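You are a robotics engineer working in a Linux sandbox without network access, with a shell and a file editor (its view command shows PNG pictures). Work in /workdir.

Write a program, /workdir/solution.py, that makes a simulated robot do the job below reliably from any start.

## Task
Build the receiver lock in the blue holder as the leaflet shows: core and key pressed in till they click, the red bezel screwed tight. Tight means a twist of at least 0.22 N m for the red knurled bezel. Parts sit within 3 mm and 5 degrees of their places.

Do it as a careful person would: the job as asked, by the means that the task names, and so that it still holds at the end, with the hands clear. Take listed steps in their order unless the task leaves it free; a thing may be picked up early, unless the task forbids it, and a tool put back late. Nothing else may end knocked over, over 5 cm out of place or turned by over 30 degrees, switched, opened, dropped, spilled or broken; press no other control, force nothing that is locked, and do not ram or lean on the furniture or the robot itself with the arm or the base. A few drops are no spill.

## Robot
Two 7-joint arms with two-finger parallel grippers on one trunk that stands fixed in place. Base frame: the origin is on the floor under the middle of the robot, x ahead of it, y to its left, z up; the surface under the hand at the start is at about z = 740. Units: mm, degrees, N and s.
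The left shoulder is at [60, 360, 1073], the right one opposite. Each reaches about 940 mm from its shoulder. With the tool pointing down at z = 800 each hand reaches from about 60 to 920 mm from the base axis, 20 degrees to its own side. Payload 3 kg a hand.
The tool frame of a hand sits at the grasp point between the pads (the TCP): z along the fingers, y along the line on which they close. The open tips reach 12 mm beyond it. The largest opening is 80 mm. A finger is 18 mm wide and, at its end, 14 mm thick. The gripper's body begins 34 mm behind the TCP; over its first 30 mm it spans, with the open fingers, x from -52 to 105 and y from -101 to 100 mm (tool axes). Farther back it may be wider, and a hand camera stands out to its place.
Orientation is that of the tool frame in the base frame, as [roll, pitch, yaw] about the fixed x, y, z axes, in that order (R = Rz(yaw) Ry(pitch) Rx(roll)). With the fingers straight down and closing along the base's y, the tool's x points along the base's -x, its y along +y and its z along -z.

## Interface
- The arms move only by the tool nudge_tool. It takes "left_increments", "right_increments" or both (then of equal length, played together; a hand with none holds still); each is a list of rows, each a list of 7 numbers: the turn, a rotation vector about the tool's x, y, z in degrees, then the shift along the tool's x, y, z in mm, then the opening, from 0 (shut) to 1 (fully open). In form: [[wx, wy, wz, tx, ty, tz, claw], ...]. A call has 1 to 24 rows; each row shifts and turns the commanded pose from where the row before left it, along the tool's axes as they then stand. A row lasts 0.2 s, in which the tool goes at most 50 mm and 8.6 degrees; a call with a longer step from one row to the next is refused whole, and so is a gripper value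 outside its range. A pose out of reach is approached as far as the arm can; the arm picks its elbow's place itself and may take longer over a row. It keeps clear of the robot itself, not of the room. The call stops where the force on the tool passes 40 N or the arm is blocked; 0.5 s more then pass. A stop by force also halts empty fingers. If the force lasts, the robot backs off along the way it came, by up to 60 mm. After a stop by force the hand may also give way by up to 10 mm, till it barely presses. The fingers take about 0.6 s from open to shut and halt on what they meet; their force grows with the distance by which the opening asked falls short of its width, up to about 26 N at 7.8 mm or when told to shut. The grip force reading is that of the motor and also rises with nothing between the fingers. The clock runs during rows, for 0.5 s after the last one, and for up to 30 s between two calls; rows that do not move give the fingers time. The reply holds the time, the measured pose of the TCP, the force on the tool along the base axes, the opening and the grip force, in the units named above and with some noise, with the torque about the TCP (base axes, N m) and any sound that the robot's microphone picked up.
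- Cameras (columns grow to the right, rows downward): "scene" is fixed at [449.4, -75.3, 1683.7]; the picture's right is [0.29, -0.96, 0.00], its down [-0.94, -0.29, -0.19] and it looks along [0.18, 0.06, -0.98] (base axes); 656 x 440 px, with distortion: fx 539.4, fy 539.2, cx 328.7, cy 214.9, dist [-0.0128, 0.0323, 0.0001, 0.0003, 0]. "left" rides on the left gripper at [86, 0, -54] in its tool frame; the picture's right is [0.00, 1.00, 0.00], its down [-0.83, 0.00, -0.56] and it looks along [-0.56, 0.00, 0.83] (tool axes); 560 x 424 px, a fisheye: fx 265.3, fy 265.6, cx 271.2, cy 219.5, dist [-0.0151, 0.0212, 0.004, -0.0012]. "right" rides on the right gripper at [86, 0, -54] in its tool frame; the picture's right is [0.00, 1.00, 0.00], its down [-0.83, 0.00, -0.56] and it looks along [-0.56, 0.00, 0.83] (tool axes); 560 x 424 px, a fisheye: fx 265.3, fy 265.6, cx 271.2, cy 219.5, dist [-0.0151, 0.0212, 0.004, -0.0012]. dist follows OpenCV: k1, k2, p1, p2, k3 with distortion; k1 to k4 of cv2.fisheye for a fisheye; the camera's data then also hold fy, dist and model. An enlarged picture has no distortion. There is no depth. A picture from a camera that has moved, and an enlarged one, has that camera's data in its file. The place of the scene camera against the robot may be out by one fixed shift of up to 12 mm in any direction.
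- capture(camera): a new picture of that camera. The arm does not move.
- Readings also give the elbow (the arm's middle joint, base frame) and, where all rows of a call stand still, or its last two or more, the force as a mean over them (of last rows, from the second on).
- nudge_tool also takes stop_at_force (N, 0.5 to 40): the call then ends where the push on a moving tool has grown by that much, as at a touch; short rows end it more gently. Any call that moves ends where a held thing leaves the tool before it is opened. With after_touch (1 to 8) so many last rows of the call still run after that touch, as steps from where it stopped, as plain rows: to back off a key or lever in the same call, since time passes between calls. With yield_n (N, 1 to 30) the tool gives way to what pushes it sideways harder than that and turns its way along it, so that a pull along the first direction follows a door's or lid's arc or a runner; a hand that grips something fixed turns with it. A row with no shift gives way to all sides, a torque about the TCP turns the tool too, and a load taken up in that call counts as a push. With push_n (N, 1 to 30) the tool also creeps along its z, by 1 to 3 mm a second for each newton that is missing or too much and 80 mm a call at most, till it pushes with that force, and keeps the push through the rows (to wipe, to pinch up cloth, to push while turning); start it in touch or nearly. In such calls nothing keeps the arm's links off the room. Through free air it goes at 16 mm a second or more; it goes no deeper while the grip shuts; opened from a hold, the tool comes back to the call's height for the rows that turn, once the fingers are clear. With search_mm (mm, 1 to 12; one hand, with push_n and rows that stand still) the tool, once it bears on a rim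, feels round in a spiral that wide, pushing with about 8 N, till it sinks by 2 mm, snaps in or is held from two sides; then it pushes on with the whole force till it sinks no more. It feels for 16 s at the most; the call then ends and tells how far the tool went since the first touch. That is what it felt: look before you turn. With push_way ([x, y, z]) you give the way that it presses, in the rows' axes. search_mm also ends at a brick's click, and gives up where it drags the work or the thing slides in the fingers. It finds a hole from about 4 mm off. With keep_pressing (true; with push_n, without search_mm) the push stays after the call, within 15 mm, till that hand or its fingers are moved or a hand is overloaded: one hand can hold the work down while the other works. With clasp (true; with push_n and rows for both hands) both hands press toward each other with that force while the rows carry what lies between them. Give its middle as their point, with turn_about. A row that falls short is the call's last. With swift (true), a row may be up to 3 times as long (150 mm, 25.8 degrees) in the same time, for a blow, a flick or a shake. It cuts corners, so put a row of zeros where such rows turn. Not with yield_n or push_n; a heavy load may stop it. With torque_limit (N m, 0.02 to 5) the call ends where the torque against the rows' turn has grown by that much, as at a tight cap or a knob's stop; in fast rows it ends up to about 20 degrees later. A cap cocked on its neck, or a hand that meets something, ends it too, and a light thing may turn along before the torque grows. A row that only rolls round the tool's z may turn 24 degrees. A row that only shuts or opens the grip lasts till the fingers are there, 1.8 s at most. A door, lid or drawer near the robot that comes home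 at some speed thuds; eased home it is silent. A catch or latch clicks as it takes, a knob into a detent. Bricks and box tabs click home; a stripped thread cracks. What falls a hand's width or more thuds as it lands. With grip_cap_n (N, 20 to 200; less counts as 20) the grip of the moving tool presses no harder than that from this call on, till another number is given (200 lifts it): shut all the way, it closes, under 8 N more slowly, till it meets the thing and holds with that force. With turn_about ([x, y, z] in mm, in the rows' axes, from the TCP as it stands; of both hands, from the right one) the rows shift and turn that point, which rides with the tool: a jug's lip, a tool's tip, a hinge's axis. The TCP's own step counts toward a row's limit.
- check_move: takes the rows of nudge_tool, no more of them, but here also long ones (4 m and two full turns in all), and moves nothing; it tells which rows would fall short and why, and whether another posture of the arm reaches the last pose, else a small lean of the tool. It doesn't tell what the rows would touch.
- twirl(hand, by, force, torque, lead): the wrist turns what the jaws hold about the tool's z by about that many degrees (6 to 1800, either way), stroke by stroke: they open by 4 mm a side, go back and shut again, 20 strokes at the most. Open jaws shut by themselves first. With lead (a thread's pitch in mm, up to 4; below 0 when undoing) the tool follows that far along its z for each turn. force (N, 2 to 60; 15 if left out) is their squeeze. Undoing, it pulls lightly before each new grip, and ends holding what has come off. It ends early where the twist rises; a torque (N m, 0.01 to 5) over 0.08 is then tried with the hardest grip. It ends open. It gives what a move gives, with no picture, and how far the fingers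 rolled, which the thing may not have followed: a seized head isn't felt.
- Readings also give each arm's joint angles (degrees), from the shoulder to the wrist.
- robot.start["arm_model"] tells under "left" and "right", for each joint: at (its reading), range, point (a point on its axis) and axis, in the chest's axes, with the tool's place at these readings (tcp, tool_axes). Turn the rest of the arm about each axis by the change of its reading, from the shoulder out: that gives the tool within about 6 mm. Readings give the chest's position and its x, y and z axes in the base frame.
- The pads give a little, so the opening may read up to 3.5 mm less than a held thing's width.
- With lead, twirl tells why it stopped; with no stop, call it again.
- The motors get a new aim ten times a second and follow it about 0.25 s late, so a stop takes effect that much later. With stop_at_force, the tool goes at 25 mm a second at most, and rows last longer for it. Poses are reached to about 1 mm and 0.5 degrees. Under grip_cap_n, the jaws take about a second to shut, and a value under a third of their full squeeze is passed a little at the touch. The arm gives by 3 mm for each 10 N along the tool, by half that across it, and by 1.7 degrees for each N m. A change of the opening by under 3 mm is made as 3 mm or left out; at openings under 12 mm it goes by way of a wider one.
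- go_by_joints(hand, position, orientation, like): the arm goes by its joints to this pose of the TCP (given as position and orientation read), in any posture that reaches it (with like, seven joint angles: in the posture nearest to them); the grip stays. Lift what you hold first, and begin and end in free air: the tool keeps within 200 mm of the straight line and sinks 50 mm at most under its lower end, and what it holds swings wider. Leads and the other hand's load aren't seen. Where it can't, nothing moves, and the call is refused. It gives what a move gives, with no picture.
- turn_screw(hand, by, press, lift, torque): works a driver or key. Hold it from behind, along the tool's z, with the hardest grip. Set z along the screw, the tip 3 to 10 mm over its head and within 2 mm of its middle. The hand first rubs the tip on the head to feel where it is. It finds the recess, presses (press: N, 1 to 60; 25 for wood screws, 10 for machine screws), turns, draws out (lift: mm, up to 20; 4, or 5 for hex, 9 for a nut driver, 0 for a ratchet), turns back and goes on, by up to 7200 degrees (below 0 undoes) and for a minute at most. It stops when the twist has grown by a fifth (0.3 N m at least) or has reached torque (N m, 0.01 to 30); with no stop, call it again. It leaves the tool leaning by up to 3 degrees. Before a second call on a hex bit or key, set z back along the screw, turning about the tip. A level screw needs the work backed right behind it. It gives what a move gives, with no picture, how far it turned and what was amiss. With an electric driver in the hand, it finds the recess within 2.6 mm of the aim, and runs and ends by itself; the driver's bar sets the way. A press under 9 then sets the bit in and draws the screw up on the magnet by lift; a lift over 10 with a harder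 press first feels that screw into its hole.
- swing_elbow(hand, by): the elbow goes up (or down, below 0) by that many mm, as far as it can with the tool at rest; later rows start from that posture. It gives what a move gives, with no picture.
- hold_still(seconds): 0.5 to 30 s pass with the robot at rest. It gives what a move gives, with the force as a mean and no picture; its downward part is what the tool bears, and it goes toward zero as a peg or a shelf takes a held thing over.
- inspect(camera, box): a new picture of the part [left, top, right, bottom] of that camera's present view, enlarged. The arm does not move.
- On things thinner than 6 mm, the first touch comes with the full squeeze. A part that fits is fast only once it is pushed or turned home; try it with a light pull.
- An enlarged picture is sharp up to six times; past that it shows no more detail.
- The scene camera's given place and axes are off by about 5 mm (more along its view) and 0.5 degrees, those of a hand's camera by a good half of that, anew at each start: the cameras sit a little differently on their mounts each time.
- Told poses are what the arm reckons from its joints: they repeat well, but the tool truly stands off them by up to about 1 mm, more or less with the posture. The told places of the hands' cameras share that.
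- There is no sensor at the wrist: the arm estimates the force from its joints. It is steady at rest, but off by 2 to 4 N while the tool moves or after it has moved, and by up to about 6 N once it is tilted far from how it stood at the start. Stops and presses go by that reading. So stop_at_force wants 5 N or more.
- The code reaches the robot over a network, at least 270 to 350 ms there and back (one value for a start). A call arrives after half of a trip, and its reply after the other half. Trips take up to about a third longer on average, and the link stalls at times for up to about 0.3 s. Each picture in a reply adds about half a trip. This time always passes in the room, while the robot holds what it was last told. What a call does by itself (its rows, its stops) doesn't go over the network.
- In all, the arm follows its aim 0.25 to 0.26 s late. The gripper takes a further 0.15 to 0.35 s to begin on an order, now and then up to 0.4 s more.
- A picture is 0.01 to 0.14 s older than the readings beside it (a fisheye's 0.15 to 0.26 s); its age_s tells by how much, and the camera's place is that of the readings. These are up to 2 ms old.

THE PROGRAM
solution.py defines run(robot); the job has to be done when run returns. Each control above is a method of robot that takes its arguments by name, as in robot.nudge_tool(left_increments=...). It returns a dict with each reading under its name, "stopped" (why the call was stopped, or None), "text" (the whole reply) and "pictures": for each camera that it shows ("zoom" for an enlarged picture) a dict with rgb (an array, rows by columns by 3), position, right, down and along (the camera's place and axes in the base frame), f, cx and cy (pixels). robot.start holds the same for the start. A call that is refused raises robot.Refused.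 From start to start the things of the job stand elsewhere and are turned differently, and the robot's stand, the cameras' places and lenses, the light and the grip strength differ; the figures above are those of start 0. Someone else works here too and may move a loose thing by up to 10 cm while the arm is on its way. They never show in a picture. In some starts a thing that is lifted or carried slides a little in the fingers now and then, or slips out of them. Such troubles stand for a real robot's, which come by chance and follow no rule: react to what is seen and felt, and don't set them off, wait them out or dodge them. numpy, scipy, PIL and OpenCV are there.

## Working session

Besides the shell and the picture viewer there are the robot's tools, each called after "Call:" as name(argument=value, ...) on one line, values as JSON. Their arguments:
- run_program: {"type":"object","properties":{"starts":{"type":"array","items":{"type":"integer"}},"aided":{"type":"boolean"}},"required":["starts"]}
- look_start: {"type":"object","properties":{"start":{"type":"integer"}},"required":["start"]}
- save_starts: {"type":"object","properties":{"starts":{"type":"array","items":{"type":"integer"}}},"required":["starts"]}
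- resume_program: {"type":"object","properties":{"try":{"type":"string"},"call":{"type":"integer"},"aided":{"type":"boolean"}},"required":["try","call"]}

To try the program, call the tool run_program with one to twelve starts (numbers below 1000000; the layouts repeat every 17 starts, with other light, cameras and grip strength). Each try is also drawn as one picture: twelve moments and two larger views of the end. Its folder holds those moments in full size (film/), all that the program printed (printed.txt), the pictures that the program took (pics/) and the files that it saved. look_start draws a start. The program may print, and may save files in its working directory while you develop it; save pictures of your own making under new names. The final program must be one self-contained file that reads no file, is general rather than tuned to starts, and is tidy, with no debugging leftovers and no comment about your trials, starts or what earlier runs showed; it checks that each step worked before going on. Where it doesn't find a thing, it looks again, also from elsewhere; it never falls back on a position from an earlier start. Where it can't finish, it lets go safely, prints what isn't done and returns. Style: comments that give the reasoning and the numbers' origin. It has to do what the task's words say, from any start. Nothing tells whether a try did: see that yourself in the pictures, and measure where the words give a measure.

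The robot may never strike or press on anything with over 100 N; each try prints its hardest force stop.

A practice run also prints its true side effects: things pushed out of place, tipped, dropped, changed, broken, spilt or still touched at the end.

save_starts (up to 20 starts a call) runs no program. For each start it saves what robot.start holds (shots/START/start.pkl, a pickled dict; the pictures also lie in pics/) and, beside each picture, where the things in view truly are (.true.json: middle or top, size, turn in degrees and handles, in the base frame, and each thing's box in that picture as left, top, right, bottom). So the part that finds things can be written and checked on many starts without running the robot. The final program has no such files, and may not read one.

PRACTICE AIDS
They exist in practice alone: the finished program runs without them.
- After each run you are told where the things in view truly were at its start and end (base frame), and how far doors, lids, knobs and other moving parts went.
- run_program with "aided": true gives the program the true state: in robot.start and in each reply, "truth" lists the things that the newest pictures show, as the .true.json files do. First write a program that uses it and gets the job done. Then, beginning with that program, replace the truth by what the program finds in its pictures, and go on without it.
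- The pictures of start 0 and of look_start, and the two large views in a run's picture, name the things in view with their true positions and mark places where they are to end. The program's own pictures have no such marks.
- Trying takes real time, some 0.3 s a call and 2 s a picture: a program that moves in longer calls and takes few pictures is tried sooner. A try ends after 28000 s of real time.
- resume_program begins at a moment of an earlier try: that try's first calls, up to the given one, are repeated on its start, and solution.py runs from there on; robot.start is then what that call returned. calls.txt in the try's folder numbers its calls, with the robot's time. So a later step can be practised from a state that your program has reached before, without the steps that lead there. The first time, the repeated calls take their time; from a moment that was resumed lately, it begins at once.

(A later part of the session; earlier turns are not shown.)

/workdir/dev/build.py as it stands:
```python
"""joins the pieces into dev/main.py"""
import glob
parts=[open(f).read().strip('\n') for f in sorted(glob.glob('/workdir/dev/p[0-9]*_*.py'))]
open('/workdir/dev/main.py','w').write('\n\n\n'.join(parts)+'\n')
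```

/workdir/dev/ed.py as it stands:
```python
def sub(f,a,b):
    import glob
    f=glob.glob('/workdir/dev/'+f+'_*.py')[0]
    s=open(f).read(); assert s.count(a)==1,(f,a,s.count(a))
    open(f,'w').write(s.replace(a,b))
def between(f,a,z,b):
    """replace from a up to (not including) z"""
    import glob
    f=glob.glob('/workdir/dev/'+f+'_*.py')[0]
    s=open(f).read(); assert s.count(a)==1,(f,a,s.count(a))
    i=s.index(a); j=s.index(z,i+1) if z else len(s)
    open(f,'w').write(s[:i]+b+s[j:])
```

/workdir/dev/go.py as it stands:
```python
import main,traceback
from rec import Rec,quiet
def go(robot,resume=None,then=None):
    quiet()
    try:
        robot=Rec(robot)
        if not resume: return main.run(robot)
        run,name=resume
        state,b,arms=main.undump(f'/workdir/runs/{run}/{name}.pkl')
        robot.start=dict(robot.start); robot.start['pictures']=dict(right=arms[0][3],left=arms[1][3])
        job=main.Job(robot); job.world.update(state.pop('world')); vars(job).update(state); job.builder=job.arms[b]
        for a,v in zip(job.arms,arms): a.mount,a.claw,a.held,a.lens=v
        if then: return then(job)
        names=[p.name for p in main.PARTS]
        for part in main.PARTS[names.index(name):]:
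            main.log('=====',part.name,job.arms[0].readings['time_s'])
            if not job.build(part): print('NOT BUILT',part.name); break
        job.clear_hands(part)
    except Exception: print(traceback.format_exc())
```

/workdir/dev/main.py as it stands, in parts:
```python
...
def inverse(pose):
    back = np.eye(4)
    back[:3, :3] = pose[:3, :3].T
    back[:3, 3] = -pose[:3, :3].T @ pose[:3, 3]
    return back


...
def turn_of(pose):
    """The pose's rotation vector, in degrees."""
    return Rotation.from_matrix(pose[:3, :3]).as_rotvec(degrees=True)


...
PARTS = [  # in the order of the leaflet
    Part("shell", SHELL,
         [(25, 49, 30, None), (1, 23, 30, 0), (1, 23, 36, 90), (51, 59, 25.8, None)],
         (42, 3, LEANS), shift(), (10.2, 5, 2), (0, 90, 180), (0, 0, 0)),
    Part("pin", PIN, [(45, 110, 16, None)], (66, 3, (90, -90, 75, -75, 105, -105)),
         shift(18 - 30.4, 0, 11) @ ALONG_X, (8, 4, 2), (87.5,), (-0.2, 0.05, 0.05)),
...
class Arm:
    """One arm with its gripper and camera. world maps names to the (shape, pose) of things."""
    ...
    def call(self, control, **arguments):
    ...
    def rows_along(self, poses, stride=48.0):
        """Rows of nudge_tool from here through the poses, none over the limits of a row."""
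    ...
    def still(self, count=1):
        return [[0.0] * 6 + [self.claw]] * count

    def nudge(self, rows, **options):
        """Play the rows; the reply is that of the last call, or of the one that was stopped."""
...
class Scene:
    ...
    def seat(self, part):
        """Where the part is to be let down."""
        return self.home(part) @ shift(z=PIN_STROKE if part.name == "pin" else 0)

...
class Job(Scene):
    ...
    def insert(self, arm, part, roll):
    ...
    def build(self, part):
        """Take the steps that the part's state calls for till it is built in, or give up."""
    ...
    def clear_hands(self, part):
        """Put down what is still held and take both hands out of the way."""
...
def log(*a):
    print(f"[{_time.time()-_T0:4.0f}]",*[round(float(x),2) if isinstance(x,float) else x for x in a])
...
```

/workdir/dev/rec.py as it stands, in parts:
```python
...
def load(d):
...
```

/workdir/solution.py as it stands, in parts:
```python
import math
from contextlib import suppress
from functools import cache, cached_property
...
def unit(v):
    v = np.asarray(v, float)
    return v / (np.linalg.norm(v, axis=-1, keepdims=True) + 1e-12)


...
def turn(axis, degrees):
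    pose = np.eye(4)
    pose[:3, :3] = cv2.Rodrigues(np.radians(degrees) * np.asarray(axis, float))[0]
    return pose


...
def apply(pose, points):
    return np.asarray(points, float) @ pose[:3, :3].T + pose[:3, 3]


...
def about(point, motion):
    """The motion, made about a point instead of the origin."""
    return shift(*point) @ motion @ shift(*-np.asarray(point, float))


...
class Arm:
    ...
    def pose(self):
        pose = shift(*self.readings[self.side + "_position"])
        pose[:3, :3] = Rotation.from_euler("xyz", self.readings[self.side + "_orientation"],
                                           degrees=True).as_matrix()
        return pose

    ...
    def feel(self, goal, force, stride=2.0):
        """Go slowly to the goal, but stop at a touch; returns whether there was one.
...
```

```bash
cd /workdir/dev; cat p4_search.py
```

```text
# ----------------------------------------------------------------------------
# Finding things on the table
# ----------------------------------------------------------------------------


def table_grid(cell, height):
    """Points over all of the table that the arms reach; rows go along y, columns along x."""
    x, y = np.meshgrid(np.arange(330, 1040, cell), np.arange(-440, 600, cell))
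    return np.stack([x, y, np.full(x.shape, TABLE_Z + height)], axis=-1)


def peaks(image, apart, least):
    """The places (row, column) of the image's local maxima, highest first."""
    top = (image == cv2.dilate(image, np.ones((2 * apart + 1,) * 2))) & (image > least)
    return np.argwhere(top)[np.argsort(-image[top])]


def find_rectangles(view, screens, spans, height, yaws):
    """Poses, best first, at which the sides of a level rectangle lie on edges in the picture."""
    cell = 3.0
    grid = table_grid(cell, height)
    shown = view.shows(grid.reshape(-1, 3), screens).reshape(grid.shape[:2]).astype(np.uint8)
    plan = sample(cv2.GaussianBlur(view.rgb, (0, 0), 0.7), view.project(grid))
    tensor = gradient_tensor(plan, 1.0, shown > 0) * cv2.erode(shown, np.ones((7, 7)))[..., None]
    corners, scores = np.array(rectangle(*spans.ravel())) / cell, []
    half = math.ceil(np.linalg.norm(corners, axis=1).max())
    for yaw in yaws:
        ends, score = corners @ turn(Z, yaw)[:2, :2].T + half, 0
        for k in (0, 1):
            power = edge_strength(tensor, turn(Z, yaw)[:2, 1 - k])
            sides = np.zeros((2 * half + 1,) * 2, np.float32)
            for a, b in (ends[[k, k + 1]], ends[[k + 2, (k + 3) % 4]]):
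                along = np.rint(a + stations(300, 1)[:, None] * (b - a)).astype(int)
                np.add.at(sides, (along[:, 1], along[:, 0]), math.dist(a, b))
            score += cv2.filter2D((power / (power + 1)).astype(np.float32), -1, sides,
                                  borderType=cv2.BORDER_CONSTANT)
        scores.append(score)
    best = np.argmax(scores, axis=0)
    return [shift(*grid[row, column, :2], TABLE_Z) @ turn(Z, yaws[best[row, column]])
            for row, column in peaks(np.max(scores, axis=0), 4, 0)[:3]]


def find_fixture(shape, views, screens=(), load=()):
    """The best fit of the holder with its load, the board or the leaflet to pictures from above."""
    spans = np.array([shape.low, shape.high]).T[:2]
    height, yaws, turns = 12, range(0, 180, 3), (0, 180)
    if shape is LEAFLET:  # it faces the robot, and only its foot lies on the table
        height, yaws, turns = 0, range(-136, -43, 2), (0,)
        spans[1, 1] = spans[1, 0] + 1.5
    fine = Group([(shape, np.eye(4)), *load])
    coarse = Group([*fine.members, (PLATE, np.eye(4))]) if shape is HOLDER else fine
    wide = [view for view in views if view.lens.get("model") == "fisheye"]
    level = dict(trust=((0.1, 0.1, 5), (15, 15, 0.5)), slip=1.5, screens=screens)
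    fits = [fit_shape(coarse, pose @ turn(Z, angle), wide, reach=14, finest=2.5, **level)
            for view in wide for pose in find_rectangles(view, screens, spans, height, yaws)
            for angle in turns]
    fits.sort(key=lambda fit: -fit.score)
    return max((fit_shape(fine, fit.pose, views, reach=6, finest=0.8, **level) for fit in fits[:4]),
               key=lambda fit: fit.score)


def on_level(eye, points, z):
    """Where the lines of sight through the points meet the level."""
    return eye + (points - eye) * (z - eye[2]) / (points[..., 2:] - eye[2])


def settle(shape, pose, eye, ground):
    """The pose, moved along the line of sight till the shape rests on the ground."""
    sight = unit(apply(pose, shape.middle) - eye)
    poses = np.array([shift(*(step * sight)) @ pose for step in np.arange(-45, 40, 1.5)])
    return poses[np.argmax(clearance(poses, shape.skin[::7], ground, limit=1) < 0)]


def lay(part, pose):
    """The pose, turned about the part's middle to the nearest lean at which the part can rest."""
    lean = angle_between(pose[:3, 2], Z)
    change = min((stance - lean for stance in part.stances), key=abs)
    return about(apply(pose, part.shape.middle), turn(unit(np.cross(Z, pose[:3, 2])), change)) @ pose


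class Finder:
    """Looks for parts among the edges, in enlarged pictures, that no known thing accounts for."""

    CELL = 2.0

    def __init__(self, views, fixtures, mistakes):
        self.views, self.ground, self.mistakes = views, [TABLE, *fixtures], mistakes
        self.grid = table_grid(self.CELL, 16)  # about the height of a part's middle
        holders = [pose for shape, pose in fixtures if shape is HOLDER]
        printed = [(LABEL, pose) for pose in holders] + [f for f in fixtures if f[0] is LEAFLET]
        known = [*fixtures, *((PLATE, pose) for pose in holders)]
        self.plans = [self.stray_edges(view, printed, known) for view in views]

    def cells(self, view, points):
        """Column and row of the grid's cells that lie in line with the points."""
        places = on_level(view.eye, points, self.grid[0, 0, 2]) - self.grid[0, 0]
        return np.clip(np.rint(places[:, :2] / self.CELL), 0,
                       np.array(self.grid.shape[1::-1]) - 1).astype(np.int32)

    def stray_edges(self, view, printed, known):
        """A plan of the edges' directions, less all print and the edges of known things."""
        tensor = gradient_tensor(view.rgb, 1.5)
        power = tensor[..., :1] + tensor[..., 2:]
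        tensor *= np.clip(power / 3 - 0.3, 0, 1) / (power + 1e-6)  # all clear edges count alike
        tensor = cv2.GaussianBlur(tensor, (0, 0), 2)
        feet = on_level(view.eye, self.grid, TABLE_Z).reshape(-1, 3)
        free = view.shows(feet, printed).reshape(self.grid.shape[:2]).astype(np.uint8)
        for shape, pose in known:
            columns, rows = self.cells(view, apply(pose, view.edges_of(shape, pose)[0])).T
            free[rows, columns] = 0
        return sample(tensor, view.project(self.grid)) * cv2.erode(free, np.ones((4, 4)))[..., None]

    def spots(self):
        """Places where stray edges run in more than one direction, clearest first."""
        bends = []
        for plan in self.plans:
            xx, xy, yy = cv2.split(cv2.GaussianBlur(plan, (0, 0), 9 / self.CELL))
            bends.append(xx + yy - np.hypot(xx - yy, 2 * xy))
        # A grey plunger on the grey table gives 0.09, the bare table under 0.01.
        return [self.grid[tuple(cell)] for cell in peaks(np.max(bends, axis=0), 6, 0.04)[:25]]

    def gaps(self, view, shape, pose):
        """How far each cell of the grid lies outside the shape's outline in the view."""
        outside = np.ones(self.grid.shape[:2], np.uint8)
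        outline = cv2.convexHull(self.cells(view, apply(pose, shape.skin[::3])))
        cv2.fillConvexPoly(outside, outline, 0)
        return self.CELL * cv2.distanceTransform(outside, cv2.DIST_L2, 3)

    def strike_out(self, shape, pose):
        for view, plan in zip(self.views, self.plans):
            plan[self.gaps(view, shape, pose) < 4] = 0

    def best_view(self, point):
        """The number of the view that shows the point nearest to its middle."""
        return np.argmin([np.abs(view.project(point) / view.rgb.shape[1::-1] - 0.5).max()
                          + (not view.shows(point[None])[0]) for view in self.views])

    def rate(self, part, pose):
        """A fit from this pose, and its merit: 0.35 to 0.75 for the right thing.

        Its edges are to be there, as stray ones; its colour is to be right; and no edges are to
        run on beyond its outline, as they do where it was fitted to a piece of something bigger.
        """
        shape, k = part.shape, self.best_view(apply(pose, part.shape.middle))
        view, density = self.views[k], self.plans[k][..., 0] + self.plans[k][..., 2]
        pose = fit_shape(shape, pose, [view], reach=max(4, shape.radius / 8), finest=2, slip=0.01,
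                         trust=(10, 4), screens=self.ground[1:]).pose
        fit = fit_shape(shape, pose, [view], finest=0.5, slip=0.01, trust=(10, 2),
                        screens=self.ground[1:])
        skin = apply(fit.pose, shape.skin[::5])
        shown = view.shows(skin, self.ground[1:])
        if shown.mean() < 0.45:
            return -np.inf, fit.pose
        gaps = self.gaps(view, shape, fit.pose)
        colour = np.median(sample(view.rgb, view.project(skin[shown])[None])[0], axis=0)
        red, green, blue = np.log(colour / view.grey + 0.01)
        tint = np.array([(red + green + blue) / 3, min(red - green, 0.7), green - blue])
        off_colour = (((tint - part.tint) / [0.5, 0.15, 0.15]) ** 2).sum()
        mistaken = sum(name == part.name and math.dist(place, apply(fit.pose, shape.middle)) < 15
                       for name, place in self.mistakes)
        merit = (fit.share - 0.15) * math.sqrt(fit.length / shape.radius / 10) - 0.04 * off_colour \
            + 0.5 * density[gaps <= 3].mean() - 0.5 * density[(gaps > 3) & (gaps < 9)].mean()
        return merit - 0.12 * mistaken, fit.pose

    def candidates(self, part, spots):
        """Merits and poses of the part at these spots."""
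        shape, found = part.shape, []
        for spot in spots:
            view = self.views[self.best_view(spot)]
            if shape is PIN:  # its spots are its ends
                guesses = [lay(part, guess)
                           for guess in guess_poses(shape, view, spot, shape.radius, 4, (90, 90))]
            else:
                guesses = guess_poses(shape, view, spot, max(20, 0.7 * shape.radius), 3)
            found += [self.rate(part, settle(shape, guess, view.eye, self.ground))
                      for guess in guesses]
        return found

    def find(self, hints, least):
        """Poses by name, of the parts that show with at least that merit.

        The hints map the parts that are wanted to their likely poses.
        """
        poses, options = {}, {}
        for part, likely in hints.items():
            options[part] = [self.rate(part, pose) for pose in likely]
            merit, pose = max(options[part], key=lambda entry: entry[0], default=(0, None))
            log("hint", part.name, merit)
            if merit > 0.33:
                poses[part.name] = pose
                self.strike_out(part.shape, pose)
                del options[part]
        spots = self.spots()
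        for part in options:
            options[part] = sorted(options[part] + self.candidates(part, spots),
                                   key=lambda entry: -entry[0])

        def lead(part):
            """By how much the best place for the part beats the next."""
            places = [apply(pose, part.shape.middle) for _, pose in options[part]]
            return options[part][0][0] - max([0] + [
                merit for (merit, _), place in zip(options[part], places)
                if math.dist(place, places[0]) > 20])

        # The part that is surest gets its place first; a plunger, say, also fits the core's head.
        while options := {part: found for part, found in options.items()
                          if found and found[0][0] > least}:
            part = max(options, key=lead)
            log("found", part.name, options[part][0][0], lead(part))
            poses[part.name] = pose = options.pop(part)[0][1]
            view = self.views[self.best_view(apply(pose, part.shape.middle))]
            gaps = self.gaps(view, part.shape, pose).T
            for other, found in options.items():
                found[:] = [(merit, pose) for merit, pose in found if gaps[tuple(
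                    self.cells(view, apply(pose, [other.shape.middle]))[0])] > 4]
        return poses
```

```bash
cd /workdir/dev; python3 - <<'E'
from ed import *
sub('p4','''    return about(apply(pose, part.shape.middle), turn(unit(np.cross(Z, pose[:3, 2])), change)) @ pose''',
'''    level = unit(np.cross(Z, pose[:3, 2]))
    return about(apply(pose, part.shape.middle), turn(level, change)) @ pose''')
sub('p6','''                    cost = (max(0, 12 - length) / 5) ** 2 + abs(height - part.shape.middle[2]) / 30 \\
                        + (slant / 30) ** 2 + 2 * abs(up @ tool[:3, 1]) + max(depth / 20, depth - 9)
''','''                    cost = (max(0, 12 - length) / 5) ** 2 + (slant / 30) ** 2 \\
                        + abs(height - part.shape.middle[2]) / 30 + 2 * abs(up @ tool[:3, 1]) \\
                        + max(depth / 20, depth - 9)
''')
sub('p1','''import math
from contextlib''','''"""Builds the receiver lock in its holder: shell, pin, plunger, barrel, core, boot, bezel, key.

Every thing has a model whose edges are fitted to enlarged pictures of the hands' cameras. That
gives its pose on the table, in the fingers and in the lock to about half a mm. Each part is taken
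from above, passed to the other hand if it lay the wrong way, lined up with its seat in one picture
and let down by feel. It counts as built in once it has been seen at its place; the core and the key
also have to have clicked, and the bezel to have taken its torque. After any trouble the hands get
clear, look again and go on from what they see.
"""

import math
from contextlib''')
E
python3 build.py; python3 strip.py ../solution.py; cp ../solution.py final_033.py; cd ..; python3 -c "import solution"
```

```text
2337 lines; long: []
```

Call:
run_program(starts=[74,75,76,77,78,79,80,81])

```text
start 74: the program ran to its end; ended at 886 s after 396 calls; force stops 0; side effects: none; picture: runs/033_start74/film.png
truly, at the start (base frame, mm): blue lock holder middle [622.0, -81.0, 756.0], turned -17.0 degrees; chrome lock shell middle [580.0, 210.0, 779.0], turned 101.0 degrees; long steel pin middle [743.0, 212.0, 765.0], turned 2.0 degrees; dark plunger middle [619.0, 305.0, 759.0], turned 130.0 degrees; brass barrel middle [757.0, 98.0, 762.0], turned 18.0 degrees; rubber boot middle [691.0, 72.0, 758.0], turned -104.0 degrees; black faced core middle [727.0, 354.0, 748.0], turned 68.0 degrees; red knurled bezel middle [635.0, 129.0, 756.0], turned 10.0 degrees; orange key middle [601.0, 130.0, 775.0], turned -90.0 degrees; receiver parts board middle [665.0, 205.0, 752.0], turned -90.0 degrees
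truly, at the end (base frame, mm): blue lock holder middle [622.0, -81.0, 756.0], turned -17.0 degrees; chrome lock shell middle [568.0, -64.0, 790.0], turned 164.0 degrees; long steel pin middle [618.0, -80.0, 771.0], turned 71.0 degrees; brass barrel middle [568.0, -64.0, 807.0], turned -18.0 degrees; rubber boot middle [567.0, -64.0, 797.0], turned -93.0 degrees; black faced core middle [568.0, -64.0, 814.0], turned 159.0 degrees; red knurled bezel middle [568.0, -64.0, 817.0], turned -86.0 degrees; orange key middle [568.0, -64.0, 833.0], turned -19.0 degrees; green t-shirt middle [613.0, -597.0, 781.0], its own corners (two of the hem, then the upper outer ends) [[744.0, -598.0, 743.0], [597.0, -621.0, 742.0], [710.0, -492.0, 741.0], [698.0, -663.0, 741.0]], the middle of its top edge [483.0, -571.0, 748.0], 13% lying open
boot: the boot doesn't show in the fingers
bezel: no clear way for the left hand
The lock is built.

start 75: the program ran to its end; ended at 1572 s after 679 calls; force stops 0; side effects: none; picture: runs/033_start75/film.png
truly, at the start (base frame, mm): blue lock holder middle [604.0, -240.0, 756.0], turned 44.0 degrees; chrome lock shell middle [737.0, 287.0, 755.0], turned -173.0 degrees; long steel pin middle [748.0, 116.0, 765.0], turned -2.0 degrees; dark plunger middle [580.0, 182.0, 759.0], turned 148.0 degrees; brass barrel middle [728.0, -2.0, 762.0], turned 5.0 degrees; rubber boot middle [600.0, -10.0, 759.0], turned 51.0 degrees; black faced core middle [681.0, 214.0, 758.0], turned 4.0 degrees; red knurled bezel middle [642.0, 87.0, 756.0], turned -74.0 degrees; orange key middle [601.0, 45.0, 775.0], turned -94.0 degrees; receiver parts board middle [670.0, 115.0, 752.0], turned -94.0 degrees; receiver lock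 leaflet middle [911.0, -131.0, 873.0], turned -89.0 degrees; green t-shirt middle [613.0, -697.0, 781.0], its own corners (two of the hem, then the upper outer ends) [[744.0, -698.0, 743.0], [597.0, -721.0, 742.0], [709.0, -592.0, 741.0], [698.0, -764.0, 741.0]], the middle of its top edge [482.0, -671.0, 748.0], 13% lying open
truly, at the end (base frame, mm): blue lock holder middle [604.0, -240.0, 756.0], turned 44.0 degrees; chrome lock shell middle [563.0, -279.0, 790.0], turned 44.0 degrees; long steel pin middle [601.0, -243.0, 771.0], turned -47.0 degrees; dark plunger middle [563.0, -279.0, 784.0], turned -147.0 degrees; brass barrel middle [564.0, -279.0, 807.0], turned 42.0 degrees; rubber boot middle [564.0, -279.0, 797.0], turned 72.0 degrees; black faced core middle [564.0, -279.0, 814.0], turned 39.0 degrees; red knurled bezel middle [563.0, -279.0, 817.0], turned -128.0 degrees; orange key middle [564.0, -279.0, 833.0], turned -137.0 degrees; green t-shirt middle [613.0, -697.0, 781.0], its own corners (two of the hem, then the upper outer ends) [[744.0, -698.0, 743.0], [597.0, -721.0, 742.0], [709.0, -592.0, 741.0], [698.0, -764.0, 741.0]], the middle of its top edge [482.0, -671.0, 748.0], 13% lying open
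pin: stopped (left hand): the held thing left the tool; the commanded pose is now the measured one
pin: the fingers had no room to take the pin
pin: this may not be the pin
pin: the pin isn't where it was
plunger: stopped in row 4 (right hand): the held thing left the tool; the commanded pose is now the measured one
The lock is built.

start 76: the program ran to its end; ended at 1034 s after 460 calls; force stops 0; side effects: none; picture: runs/033_start76/film.png
truly, at the start (base frame, mm): blue lock holder middle [606.0, -201.0, 756.0], turned -73.0 degrees; chrome lock shell middle [744.0, 163.0, 779.0], turned -21.0 degrees; long steel pin middle [743.0, 62.0, 765.0], turned 1.0 degrees; dark plunger middle [767.0, -106.0, 750.0], turned -125.0 degrees; brass barrel middle [608.0, 208.0, 750.0], turned -1.0 degrees; rubber boot middle [668.0, 144.0, 762.0], turned -117.0 degrees; black faced core middle [699.0, -58.0, 757.0], turned -95.0 degrees; red knurled bezel middle [604.0, 62.0, 756.0], turned -14.0 degrees; orange key middle [601.0, -20.0, 775.0], turned -90.0 degrees; receiver lock leaflet middle [919.0, -183.0, 873.0], turned -90.0 degrees; receiver parts board middle [665.0, 55.0, 752.0], turned -90.0 degrees
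truly, at the end (base frame, mm): blue lock holder middle [606.0, -201.0, 756.0], turned -73.0 degrees; chrome lock shell middle [589.0, -147.0, 790.0], turned -73.0 degrees; long steel pin middle [605.0, -197.0, 771.0], turned 15.0 degrees; dark plunger middle [589.0, -147.0, 784.0], turned 90.0 degrees; brass barrel middle [589.0, -146.0, 807.0], turned 105.0 degrees; rubber boot middle [589.0, -146.0, 797.0], turned -145.0 degrees; black faced core middle [589.0, -146.0, 814.0], turned 102.0 degrees; red knurled bezel middle [589.0, -147.0, 817.0], turned -62.0 degrees; orange key middle [589.0, -147.0, 832.0], turned -75.0 degrees; green t-shirt middle [613.0, -747.0, 781.0], its own corners (two of the hem, then the upper outer ends) [[744.0, -748.0, 743.0], [597.0, -771.0, 742.0], [710.0, -642.0, 741.0], [698.0, -813.0, 741.0]], the middle of its top edge [483.0, -721.0, 748.0], 13% lying open
The lock is built.

start 77: the program ran to its end; ended at 1235 s after 537 calls; force stops 0; side effects: none; picture: runs/033_start77/film.png
truly, at the start (base frame, mm): blue lock holder middle [658.0, -65.0, 756.0], turned 16.0 degrees; chrome lock shell middle [665.0, 353.0, 779.0], turned 61.0 degrees; long steel pin middle [743.0, 262.0, 765.0], turned 1.0 degrees; dark plunger middle [773.0, 152.0, 759.0], turned 84.0 degrees; brass barrel middle [557.0, 209.0, 762.0], turned -87.0 degrees; rubber boot middle [713.0, 144.0, 762.0], turned 173.0 degrees; black faced core middle [636.0, 251.0, 758.0], turned 62.0 degrees; red knurled bezel middle [591.0, 124.0, 753.0], turned 162.0 degrees; orange key middle [601.0, 180.0, 775.0], turned -90.0 degrees; receiver parts board middle [665.0, 255.0, 752.0], turned -90.0 degrees
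truly, at the end (base frame, mm): blue lock holder middle [658.0, -65.0, 756.0], turned 16.0 degrees; chrome lock shell middle [603.0, -80.0, 790.0], turned 16.0 degrees; long steel pin middle [654.0, -66.0, 771.0], turned -74.0 degrees; brass barrel middle [603.0, -80.0, 807.0], turned -165.0 degrees; rubber boot middle [602.0, -80.0, 797.0], turned 151.0 degrees; black faced core middle [603.0, -80.0, 814.0], turned -167.0 degrees; red knurled bezel middle [603.0, -80.0, 817.0], turned 157.0 degrees; orange key middle [603.0, -80.0, 833.0], turned -165.0 degrees; green t-shirt middle [613.0, -547.0, 781.0], its own corners (two of the hem, then the upper outer ends) [[744.0, -548.0, 743.0], [597.0, -571.0, 742.0], [710.0, -442.0, 741.0], [698.0, -613.0, 741.0]], the middle of its top edge [483.0, -521.0, 748.0], 13% lying open; receiver parts board middle [665.0, 255.0, 752.0], turned -90.0 degrees
plunger: stopped in row 5 (left hand): the held thing left the tool; the commanded pose is now the measured one
core: stopped in row 6 (left hand): the held thing left the tool; the commanded pose is now the measured one
key: the key has slid
key: the key didn't go in
key: the key didn't go in
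key: the key doesn't show in the lock
The lock is built.

start 78: the program ran to its end; ended at 1285 s after 562 calls; force stops 0; side effects: none; picture: runs/033_start78/film.png
truly, at the start (base frame, mm): blue lock holder middle [732.0, -123.0, 756.0], turned -50.0 degrees; chrome lock shell middle [851.0, 274.0, 779.0], turned -158.0 degrees; long steel pin middle [843.0, 162.0, 765.0], turned 1.0 degrees; dark plunger middle [733.0, 131.0, 759.0], turned 160.0 degrees; brass barrel middle [732.0, 66.0, 762.0], turned 85.0 degrees; rubber boot middle [709.0, 250.0, 762.0], turned 39.0 degrees; black faced core middle [662.0, 178.0, 758.0], turned 9.0 degrees; red knurled bezel middle [822.0, 42.0, 756.0], turned -171.0 degrees; orange key middle [701.0, 80.0, 775.0], turned -90.0 degrees; receiver parts board middle [765.0, 155.0, 752.0], turned -90.0 degrees
truly, at the end (base frame, mm): blue lock holder middle [732.0, -123.0, 756.0], turned -50.0 degrees; chrome lock shell middle [696.0, -79.0, 790.0], turned 130.0 degrees; long steel pin middle [729.0, -120.0, 771.0], turned -142.0 degrees; rubber boot middle [696.0, -79.0, 797.0], turned 13.0 degrees; black faced core middle [696.0, -79.0, 814.0], turned 126.0 degrees; red knurled bezel middle [696.0, -79.0, 817.0], turned 135.0 degrees; orange key middle [696.0, -80.0, 833.0], turned 131.0 degrees; green t-shirt middle [713.0, -647.0, 781.0], its own corners (two of the hem, then the upper outer ends) [[844.0, -648.0, 743.0], [697.0, -671.0, 742.0], [810.0, -542.0, 741.0], [798.0, -713.0, 741.0]], the middle of its top edge [583.0, -621.0, 748.0], 13% lying open
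plunger: the plunger isn't as it was
plunger: the plunger isn't where it was
core: stopped in row 5 (left hand): the held thing left the tool; the commanded pose is now the measured one
key: stopped (left hand): the held thing left the tool; the commanded pose is now the measured one
The lock is built.

start 79: the program ran to its end; ended at 1074 s after 471 calls; force stops 0; side effects: none; picture: runs/033_start79/film.png
truly, at the start (base frame, mm): blue lock holder middle [711.0, -180.0, 756.0], turned 131.0 degrees; chrome lock shell middle [807.0, -33.0, 775.0], turned -65.0 degrees; long steel pin middle [793.0, 112.0, 765.0], turned 3.0 degrees; dark plunger middle [743.0, 162.0, 759.0], turned -153.0 degrees; brass barrel middle [703.0, 224.0, 762.0], turned -177.0 degrees; rubber boot middle [659.0, 217.0, 762.0], turned 82.0 degrees; black faced core middle [717.0, 44.0, 758.0], turned -25.0 degrees; red knurled bezel middle [668.0, 125.0, 756.0], turned 94.0 degrees; orange key middle [651.0, 30.0, 775.0], turned -90.0 degrees; receiver parts board middle [715.0, 105.0, 752.0], turned -90.0 degrees
truly, at the end (base frame, mm): blue lock holder middle [711.0, -180.0, 756.0], turned 131.0 degrees; chrome lock shell middle [749.0, -223.0, 790.0], turned -48.0 degrees; long steel pin middle [714.0, -183.0, 771.0], turned 41.0 degrees; dark plunger middle [749.0, -224.0, 784.0], turned 168.0 degrees; brass barrel middle [749.0, -223.0, 807.0], turned 129.0 degrees; rubber boot middle [749.0, -224.0, 797.0], turned -154.0 degrees; black faced core middle [749.0, -223.0, 814.0], turned 126.0 degrees; red knurled bezel middle [749.0, -223.0, 817.0], turned 47.0 degrees; orange key middle [749.0, -223.0, 833.0], turned -49.0 degrees;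 green t-shirt middle [663.0, -697.0, 781.0], its own corners (two of the hem, then the upper outer ends) [[794.0, -698.0, 743.0], [647.0, -721.0, 742.0], [759.0, -592.0, 741.0], [748.0, -764.0, 741.0]], the middle of its top edge [532.0, -671.0, 748.0], 13% lying open
boot: stopped in row 3 (right hand): the held thing left the tool; the commanded pose is now the measured one
The lock is built.

start 80: the program ran to its end; ended at 1037 s after 468 calls; force stops 0; side effects: none; picture: runs/033_start80/film.png
truly, at the start (base frame, mm): blue lock holder middle [625.0, -143.0, 756.0], turned -36.0 degrees; chrome lock shell middle [568.0, 257.0, 779.0], turned -138.0 degrees; long steel pin middle [743.0, 212.0, 765.0], turned 1.0 degrees; dark plunger middle [707.0, 211.0, 759.0], turned -104.0 degrees; brass barrel middle [694.0, 350.0, 750.0], turned 14.0 degrees; rubber boot middle [603.0, 335.0, 759.0], turned 116.0 degrees; black faced core middle [659.0, 185.0, 758.0], turned -74.0 degrees; red knurled bezel middle [600.0, 200.0, 756.0], turned -90.0 degrees; orange key middle [601.0, 130.0, 775.0], turned -90.0 degrees; receiver parts board middle [665.0, 205.0, 752.0], turned -90.0 degrees; receiver lock leaflet middle [909.0, 17.0, 873.0], turned -88.0 degrees
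truly, at the end (base frame, mm): blue lock holder middle [625.0, -143.0, 756.0], turned -36.0 degrees; chrome lock shell middle [578.0, -110.0, 790.0], turned 144.0 degrees; long steel pin middle [621.0, -141.0, 771.0], turned 54.0 degrees; dark plunger middle [578.0, -110.0, 784.0], turned -134.0 degrees; brass barrel middle [578.0, -110.0, 807.0], turned -37.0 degrees; rubber boot middle [578.0, -110.0, 797.0], turned 26.0 degrees; black faced core middle [578.0, -110.0, 814.0], turned 140.0 degrees; red knurled bezel middle [578.0, -110.0, 817.0], turned -137.0 degrees; orange key middle [579.0, -110.0, 833.0], turned -35.0 degrees; green t-shirt middle [613.0, -597.0, 781.0], its own corners (two of the hem, then the upper outer ends) [[744.0, -598.0, 743.0], [597.0, -621.0, 742.0], [709.0, -492.0, 741.0], [698.0, -664.0, 741.0]], the middle of its top edge [482.0, -571.0, 748.0], 13% lying open
shell: the shell has slid
pin: stopped (left hand): the held thing left the tool; the commanded pose is now the measured one
The lock is built.

start 81: the program ran to its end; ended at 1216 s after 557 calls; force stops 0; side effects: none; picture: runs/033_start81/film.png
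truly, at the start (base frame, mm): blue lock holder middle [662.0, -140.0, 756.0], turned -179.0 degrees; chrome lock shell middle [683.0, 221.0, 779.0], turned 106.0 degrees; long steel pin middle [735.0, 165.0, 765.0], turned 7.0 degrees; dark plunger middle [733.0, 258.0, 759.0], turned 161.0 degrees; brass barrel middle [709.0, 42.0, 762.0], turned -35.0 degrees; rubber boot middle [603.0, 250.0, 762.0], turned 49.0 degrees; black faced core middle [645.0, 52.0, 758.0], turned -165.0 degrees; red knurled bezel middle [586.0, 125.0, 756.0], turned 12.0 degrees; orange key middle [602.0, 71.0, 775.0], turned -85.0 degrees; receiver parts board middle [658.0, 151.0, 752.0], turned -85.0 degrees; receiver lock leaflet middle [914.0, -5.0, 873.0], turned -88.0 degrees
truly, at the end (base frame, mm): blue lock holder middle [662.0, -140.0, 756.0], turned -179.0 degrees; chrome lock shell middle [720.0, -139.0, 790.0], turned 2.0 degrees; long steel pin middle [667.0, -140.0, 771.0], turned -90.0 degrees; dark plunger middle [720.0, -139.0, 784.0], turned 120.0 degrees; brass barrel middle [720.0, -139.0, 807.0], turned 0.0 degrees; rubber boot middle [720.0, -139.0, 797.0], turned 6.0 degrees; black faced core middle [720.0, -139.0, 814.0], turned 177.0 degrees; red knurled bezel middle [720.0, -139.0, 817.0], turned -31.0 degrees; orange key middle [720.0, -139.0, 833.0], turned -179.0 degrees; green t-shirt middle [613.0, -647.0, 781.0], its own corners (two of the hem, then the upper outer ends) [[744.0, -648.0, 743.0], [597.0, -671.0, 742.0], [710.0, -542.0, 741.0], [698.0, -713.0, 741.0]], the middle of its top edge [483.0, -621.0, 748.0], 13% lying open
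plunger: the plunger isn't as it was
plunger: the plunger isn't where it was
plunger: stopped in row 6 (left hand): the held thing left the tool; the commanded pose is now the measured one
plunger: the plunger has slid
The lock is built.
```

```bash
cd /workdir/dev; cat rec.py; cat > t48.py <<'E'
import pickle,sys,glob
def w(a): return (a+90)%180-90
for run in sys.argv[1:]:
    f=open(f'/workdir/runs/{run}/log.pkl','rb'); last=None; i=-1; print(run)
    while True:
        try: n,k,o=pickle.load(f)
        except EOFError: break
        i+=1
        T={t['name'].split()[-1]:t for t in (o.get('truth') or [])} if isinstance(o,dict) else {}
        if 'shell' in T and 'holder' in T and abs(T['shell']['centre'][2]-790)<2:
            h=T['holder']['yaw']; s=T['shell']['centre']
            row={p:w(T[p]['yaw']-h) for p in('shell','barrel','core','key') if p in T and abs(T[p]['centre'][0]-s[0])+abs(T[p]['centre'][1]-s[1])<4 and T[p]['centre'][2]<840}
            row['bez']=T['bezel']['centre'][2] if 'bezel' in T and abs(T['bezel']['centre'][0]-s[0])<4 and T['bezel']['centre'][2]<830 else None
            if row!=last and 'barrel' in row: print('  ',i,n,row)
            last=row
E
python3 t48.py 027_start51 027_start55 028_start54 028_start60
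```

```text
import pickle,os,copy,time
class Rec:
    """records every call and reply (without pixels) for offline work"""
    def __init__(s,robot):
        s._r=robot; s.n=0; s.start=robot.start; s.Refused=robot.Refused; s._f=open('log.pkl','wb'); s._put('start',{},robot.start); s.t0=time.time()
    def _put(s,n,k,o):
        import cv2
        if isinstance(o,dict):
            o=dict(o); o['pictures']={c:{**p,'rgb':cv2.imencode('.jpg',p['rgb'],[1,97,cv2.IMWRITE_JPEG_SAMPLING_FACTOR,cv2.IMWRITE_JPEG_SAMPLING_FACTOR_444])[1]} for c,p in o.get('pictures',{}).items()}
        pickle.dump((n,k,o),s._f); s._f.flush()
    def __getattr__(s,n):
        f=getattr(s._r,n)
        def g(**k):
            s.n+=1
            import main; main.CALLS[0]=s.n
            try: o=f(**k)
            except s.Refused as e: s._put(n,k,str(e)); raise
            s._put(n,k,o); return o
        return g
def load(d):
    import cv2
    out=[];f=open(os.path.join(d,'log.pkl'),'rb')
    while True:
        try: n,k,o=pickle.load(f)
        except EOFError: return out
        if isinstance(o,dict):
            for p in o['pictures'].values(): p['rgb']=cv2.imdecode(p['rgb'],1)
        out.append((n,k,o))
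def quiet():
    import sys,numpy as np
    np.set_printoptions(precision=2,suppress=True,linewidth=160)
    sys.stdout=open('out.txt','w',buffering=1)
027_start51
   182 nudge_tool {'shell': 0.0, 'barrel': 0.0, 'bez': None}
   186 nudge_tool {'shell': 0.0, 'barrel': 1.0, 'bez': None}
   239 nudge_tool {'shell': 0.0, 'barrel': 1.0, 'core': 1.0, 'bez': None}
   245 nudge_tool {'shell': 0.0, 'barrel': 0.0, 'core': 1.0, 'bez': None}
   247 nudge_tool {'shell': 0.0, 'barrel': 0.0, 'core': 2.0, 'bez': None}
   317 nudge_tool {'shell': 0.0, 'barrel': 1.0, 'core': 2.0, 'bez': 822.0}
   318 nudge_tool {'shell': 0.0, 'barrel': 0.0, 'core': 2.0, 'bez': 821.0}
   332 twirl {'shell': -2.0, 'barrel': -2.0, 'core': -1.0, 'bez': 818.0}
   333 twirl {'shell': -1.0, 'barrel': -3.0, 'core': -6.0, 'bez': 817.0}
   334 twirl {'shell': 0.0, 'barrel': -3.0, 'core': -7.0, 'bez': 817.0}
   364 nudge_tool {'shell': 0.0, 'barrel': -3.0, 'core': -6.0, 'bez': 817.0}
   369 nudge_tool {'shell': 0.0, 'barrel': -3.0, 'core': -6.0, 'key': -2.0, 'bez': 817.0}
   374 nudge_tool {'shell': 0.0, 'barrel': -2.0, 'core': -6.0, 'key': -2.0, 'bez': 817.0}
027_start55
   187 nudge_tool {'shell': 0.0, 'barrel': 1.0, 'bez': None}
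   188 nudge_tool {'shell': 0.0, 'barrel': 0.0, 'bez': None}
   189 nudge_tool {'shell': 0.0, 'barrel': 1.0, 'bez': None}
   191 nudge_tool {'shell': 0.0, 'barrel': 0.0, 'bez': None}
   245 nudge_tool {'shell': 0.0, 'barrel': 0.0, 'core': -2.0, 'bez': None}
   357 nudge_tool {'shell': 0.0, 'barrel': 0.0, 'core': -2.0, 'bez': 822.0}
   358 nudge_tool {'shell': 0.0, 'barrel': 0.0, 'core': -2.0, 'bez': 821.0}
   372 twirl {'shell': -1.0, 'barrel': -1.0, 'core': -3.0, 'bez': 818.0}
   373 twirl {'shell': 1.0, 'barrel': -1.0, 'core': -4.0, 'bez': 817.0}
   374 twirl {'shell': -1.0, 'barrel': -3.0, 'core': -7.0, 'bez': 817.0}
   403 nudge_tool {'shell': -1.0, 'barrel': -3.0, 'core': -6.0, 'bez': 817.0}
   408 nudge_tool {'shell': 0.0, 'barrel': -2.0, 'core': -6.0, 'key': -4.0, 'bez': 817.0}
   412 nudge_tool {'shell': 0.0, 'barrel': -2.0, 'core': -5.0, 'key': -4.0, 'bez': 817.0}
028_start54
   189 nudge_tool {'shell': 0.0, 'barrel': 0.0, 'bez': None}
   190 nudge_tool {'shell': 0.0, 'barrel': -1.0, 'bez': None}
   191 nudge_tool {'shell': 0.0, 'barrel': 0.0, 'bez': None}
   194 nudge_tool {'shell': 0.0, 'barrel': 2.0, 'bez': None}
   246 nudge_tool {'shell': 0.0, 'barrel': 2.0, 'core': 2.0, 'bez': None}
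   250 nudge_tool {'shell': 0.0, 'barrel': 1.0, 'core': 2.0, 'bez': None}
   326 nudge_tool {'shell': 0.0, 'barrel': 1.0, 'core': 2.0, 'bez': 822.0}
   327 nudge_tool {'shell': 1.0, 'barrel': 2.0, 'core': 3.0, 'bez': 821.0}
   341 twirl {'shell': -1.0, 'barrel': -1.0, 'core': 0.0, 'bez': 818.0}
   342 twirl {'shell': 0.0, 'barrel': 0.0, 'core': -3.0, 'bez': 817.0}
   343 twirl {'shell': -1.0, 'barrel': -2.0, 'core': -6.0, 'bez': 817.0}
   372 nudge_tool {'shell': -1.0, 'barrel': -2.0, 'core': -5.0, 'bez': 817.0}
   377 nudge_tool {'shell': 0.0, 'barrel': -1.0, 'core': -4.0, 'key': 1.0, 'bez': 817.0}
028_start60
   183 nudge_tool {'shell': 0.0, 'barrel': 0.0, 'bez': None}
   247 nudge_tool {'shell': 0.0, 'barrel': 0.0, 'core': 0.0, 'bez': None}
   251 nudge_tool {'shell': 0.0, 'barrel': -1.0, 'core': 0.0, 'bez': None}
   324 nudge_tool {'shell': 0.0, 'barrel': 0.0, 'core': 1.0, 'bez': 821.0}
   339 twirl {'shell': -2.0, 'barrel': -2.0, 'core': -1.0, 'bez': 818.0}
   340 twirl {'shell': 1.0, 'barrel': 0.0, 'core': -3.0, 'bez': 817.0}
   341 twirl {'shell': 1.0, 'barrel': -1.0, 'core': -5.0, 'bez': 817.0}
   376 nudge_tool {'shell': 1.0, 'barrel': -1.0, 'core': -5.0, 'key': 0.0, 'bez': 817.0}
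```

```bash
cd /workdir; grep "SAVED key" runs/027_start5[15]/out.txt runs/028_start{54,60}/out.txt; cat > dev/x7.py <<'E'
"""turn the seated key back; what does it take, and what follows?"""
import main,sys
from main import *
from go import go as _go
def w(a): return (a+90)%180-90
def state(arm):
    r=arm.call('capture',camera=arm.side); T={t['name'].split()[-1]:t for t in r['truth']}
    return {p:(T[p]['yaw'],T[p]['centre'][2]) for p in('holder','shell','barrel','core','key','bezel') if p in T}
def then(job):
    key=PARTS[-1]; real=Arm.let_go
    def let_go(arm):
        if 'key' in job.fast:
            p0=arm.pose; log('T0',state(arm))
            for step in [1.5]*10+[-1.5]*6:
                goal=about(job.seat(key)[:3,3],turn(Z,step))@arm.pose
                r=arm.nudge(arm.rows_along([goal])+arm.still(3))
                log('turned',turn_of(arm.pose@inverse(p0))[2],r[arm.side+'_ft_torque'],arm.force,r.get('heard'),state(arm))
                if abs(r[arm.side+'_ft_torque'][2])>0.4 and step>0: break
        real(arm); log('T1',state(arm))
    Arm.let_go=let_go
    job.build(key); job.clear_hands(key)
def go(robot,run): _go(robot,resume=(run,'key'),then=then)
E
cat > solution.py <<'E'
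import sys; sys.path.insert(0,'/workdir/dev')
from x7 import go
def run(robot):
    go(robot,'027_start51')
E
python3 - <<'E'
import sys; sys.path.insert(0,'/workdir/dev')
import pickle
f=open('/workdir/runs/027_start51/log.pkl','rb'); i=-1
while True:
    try: n,k,o=pickle.load(f)
    except EOFError: break
    i+=1
    if n=='twirl': print(i,k,o['text'][:700],'\n')
    if i==374: print(o['truth'])
E
```

```text
runs/027_start51/out.txt:[1173] SAVED key calls 338
runs/027_start55/out.txt:[1324] SAVED key calls 378
runs/028_start54/out.txt:[1270] SAVED key calls 347
runs/028_start60/out.txt:[1267] SAVED key calls 345
332 {'hand': 'right', 'by': 700, 'force': 20, 'torque': 0.154, 'lead': 2} time_s: 674.4
left_position: [437.9, 499.3, 1029.8]
left_orientation: [179.9, 0.0, -179.7]
left_wrist_force: [-1.0, -1.5, 0.3]
left_mean force: [-1.03, -1.59, 0.19]
left_ft_torque: [0.1, -0.27, 0.48]
left_opening: 43.7
left_grip_force: 0.0
left_joint angles: [-3.9, -23.2, -16.0, 148.4, -7.8, 54.3, -13.7]
left_elbow: [7.0, 378.9, 1395.0]
right_position: [688.3, -115.7, 827.4]
right_orientation: [179.6, -0.8, 169.2]
right_wrist_force: [0.2, 0.8, 1.4]
right_mean force: [0.16, 0.78, 1.15]
right_ft_torque: [0.06, 0.21, -0.16]
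right_opening: 53.6
right_grip_force: 0.0
right_joint angles: [20.1, 40.1, 1.1, 97.2, 0.0, 43.2, 31.8]
right_elbow: [310.0, -267.1, 1260.9]
chest position: [0.2, -0.2, 1073. 

333 {'hand': 'right', 'by': 700, 'force': 20, 'torque': 0.154, 'lead': 2} time_s: 714.1
left_position: [437.9, 499.2, 1029.8]
left_orientation: [179.9, 0.0, -179.6]
left_wrist_force: [-0.3, -1.9, 0.4]
left_mean force: [-0.2, -1.9, 0.41]
left_ft_torque: [0.16, -0.13, 0.29]
left_opening: 43.7
left_grip_force: 0.1
left_joint angles: [-3.9, -23.2, -15.9, 148.4, -7.8, 54.3, -13.8]
left_elbow: [7.0, 378.9, 1395.0]
right_position: [689.2, -116.7, 827.1]
right_orientation: [178.7, -0.3, -153.0]
right_wrist_force: [1.0, 1.4, 1.2]
right_mean force: [0.78, 1.36, 1.18]
right_ft_torque: [0.0, 0.18, -0.06]
right_opening: 53.5
right_grip_force: 0.0
right_joint angles: [13.5, 40.6, 8.4, 97.1, -6.1, 43.3, -2.7]
right_elbow: [317.1, -286.1, 1259.9]
chest position: [0.2, -0.2, 1073. 

334 {'hand': 'right', 'by': 80, 'force': 20, 'torque': 0.33, 'lead': 2} time_s: 729.2
left_position: [437.9, 499.2, 1029.8]
left_orientation: [179.9, 0.0, -179.7]
left_wrist_force: [-0.2, -2.0, 0.3]
left_mean force: [-0.23, -1.97, 0.43]
left_ft_torque: [0.2, -0.13, 0.29]
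left_opening: 43.7
left_grip_force: 0.0
left_joint angles: [-4.0, -23.2, -15.9, 148.4, -7.8, 54.3, -13.8]
left_elbow: [7.0, 378.9, 1395.0]
right_position: [688.7, -116.2, 827.1]
right_orientation: [179.3, -0.6, 167.4]
right_wrist_force: [-0.1, 0.5, 0.1]
right_mean force: [-0.33, 0.38, 0.04]
right_ft_torque: [-0.06, 0.2, -0.19]
right_opening: 53.5
right_grip_force: 0.0
right_joint angles: [20.4, 40.0, 0.7, 97.5, 0.8, 42.6, 33.0]
right_elbow: [309.0, -266.1, 1262.1]
chest position: [0.2, -0.2, 107 

[{'name': 'blue lock holder', 'centre': [632.0, -125.0, 756.0], 'size': [205.0, 90.0, 32.0], 'yaw': -170.0, 'tilt': 0, 'foot_top_z': [740.0, 772.0]}, {'name': 'chrome lock shell', 'centre': [689.0, -116.0, 790.0], 'size': [36.0, 30.0, 60.0], 'yaw': 10.0, 'tilt': 0, 'foot_top_z': [760.0, 820.0]}, {'name': 'long steel pin', 'centre': [636.0, -124.0, 771.0], 'size': [24.0, 24.0, 130.0], 'yaw': -82.0, 'tilt': 90, 'foot_top_z': [759.0, 782.0]}, {'name': 'dark plunger', 'centre': [689.0, -116.0, 784.0], 'size': [20.0, 20.0, 19.0], 'yaw': 171.0, 'tilt': 0, 'foot_top_z': [775.0, 794.0]}, {'name': 'brass barrel', 'centre': [689.0, -116.0, 807.0], 'size': [19.0, 25.0, 26.0], 'yaw': 8.0, 'tilt': 0, 'foot_top_z': [794.0, 820.0]}, {'name': 'rubber boot', 'centre': [689.0, -116.0, 797.0], 'size': [35.0, 35.0, 26.0], 'yaw': -32.0, 'tilt': 0, 'foot_top_z': [784.0, 810.0]}, {'name': 'black faced core', 'centre': [689.0, -116.0, 814.0], 'size': [19.0, 19.0, 32.0], 'yaw': -176.0, 'tilt': 0, 'foot_top_z': [798.0, 830.0]}, {'name': 'red knurled bezel', 'centre': [689.0, -116.0, 817.0], 'size': [35.0, 35.0, 15.0], 'yaw': -161.0, 'tilt': 0, 'foot_top_z': [809.0, 824.0]}, {'name': 'orange key', 'centre': [690.0, -116.0, 832.0], 'size': [24.0, 6.0, 53.0], 'yaw': -172.0, 'tilt': 1, 'foot_top_z': [806.0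, 859.0]}, {'name': 'receiver lock leaflet', 'centre': [910.0, -45.0, 873.0], 'size': [420.0, 193.0, 265.0], 'yaw': -90.0, 'tilt': 0, 'foot_top_z': [740.0, 1005.0]}, {'name': 'receiver parts board', 'centre': [647.0, 163.0, 752.0], 'size': [240.0, 220.0, 24.0], 'yaw': -95.0, 'tilt': 0, 'foot_top_z': [740.0, 764.0]}]
```

```bash
cd /workdir; sed -i "s/if abs(r\[arm.side+'_ft_torque'\]\[2\])>0.4 and step>0: break/pass/" dev/x7.py
```

```text
(no output)
```

Call:
resume_program(try="027_start51", call=338, aided=true)

```text
start 51: the program ran to its end; ended at 859 s after 78 calls; force stops 0; side effects: none; picture: runs/034_start51/film.png
truly, at the start (base frame, mm): blue lock holder middle [632.0, -125.0, 756.0], turned -170.0 degrees; chrome lock shell middle [692.0, 272.0, 779.0], turned -14.0 degrees; long steel pin middle [725.0, 163.0, 765.0], turned -5.0 degrees; dark plunger middle [779.0, 163.0, 750.0], turned -93.0 degrees; brass barrel middle [635.0, 104.0, 762.0], turned -9.0 degrees; rubber boot middle [603.0, 270.0, 762.0], turned -8.0 degrees; black faced core middle [609.0, 67.0, 758.0], turned -22.0 degrees; red knurled bezel middle [582.0, 164.0, 756.0], turned -95.0 degrees; orange key middle [577.0, 94.0, 775.0], turned -95.0 degrees; receiver parts board middle [647.0, 163.0, 752.0], turned -95.0 degrees; receiver lock leaflet middle [910.0, -45.0, 873.0], turned -90.0 degrees
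truly, at the end (base frame, mm): blue lock holder middle [632.0, -125.0, 756.0], turned -170.0 degrees; chrome lock shell middle [689.0, -116.0, 790.0], turned 11.0 degrees; long steel pin middle [636.0, -124.0, 771.0], turned -82.0 degrees; dark plunger middle [689.0, -116.0, 784.0], turned 175.0 degrees; brass barrel middle [689.0, -116.0, 807.0], turned 12.0 degrees; rubber boot middle [689.0, -116.0, 797.0], turned -31.0 degrees; black faced core middle [689.0, -116.0, 814.0], turned -165.0 degrees; red knurled bezel middle [689.0, -116.0, 817.0], turned -151.0 degrees; orange key middle [690.0, -116.0, 833.0], turned -163.0 degrees; green t-shirt middle [613.0, -647.0, 781.0], its own corners (two of the hem, then the upper outer ends) [[744.0, -648.0, 743.0], [597.0, -671.0, 742.0], [710.0, -542.0, 741.0], [698.0, -713.0, 741.0]], the middle of its top edge [483.0, -621.0, 748.0], 13% lying open
```

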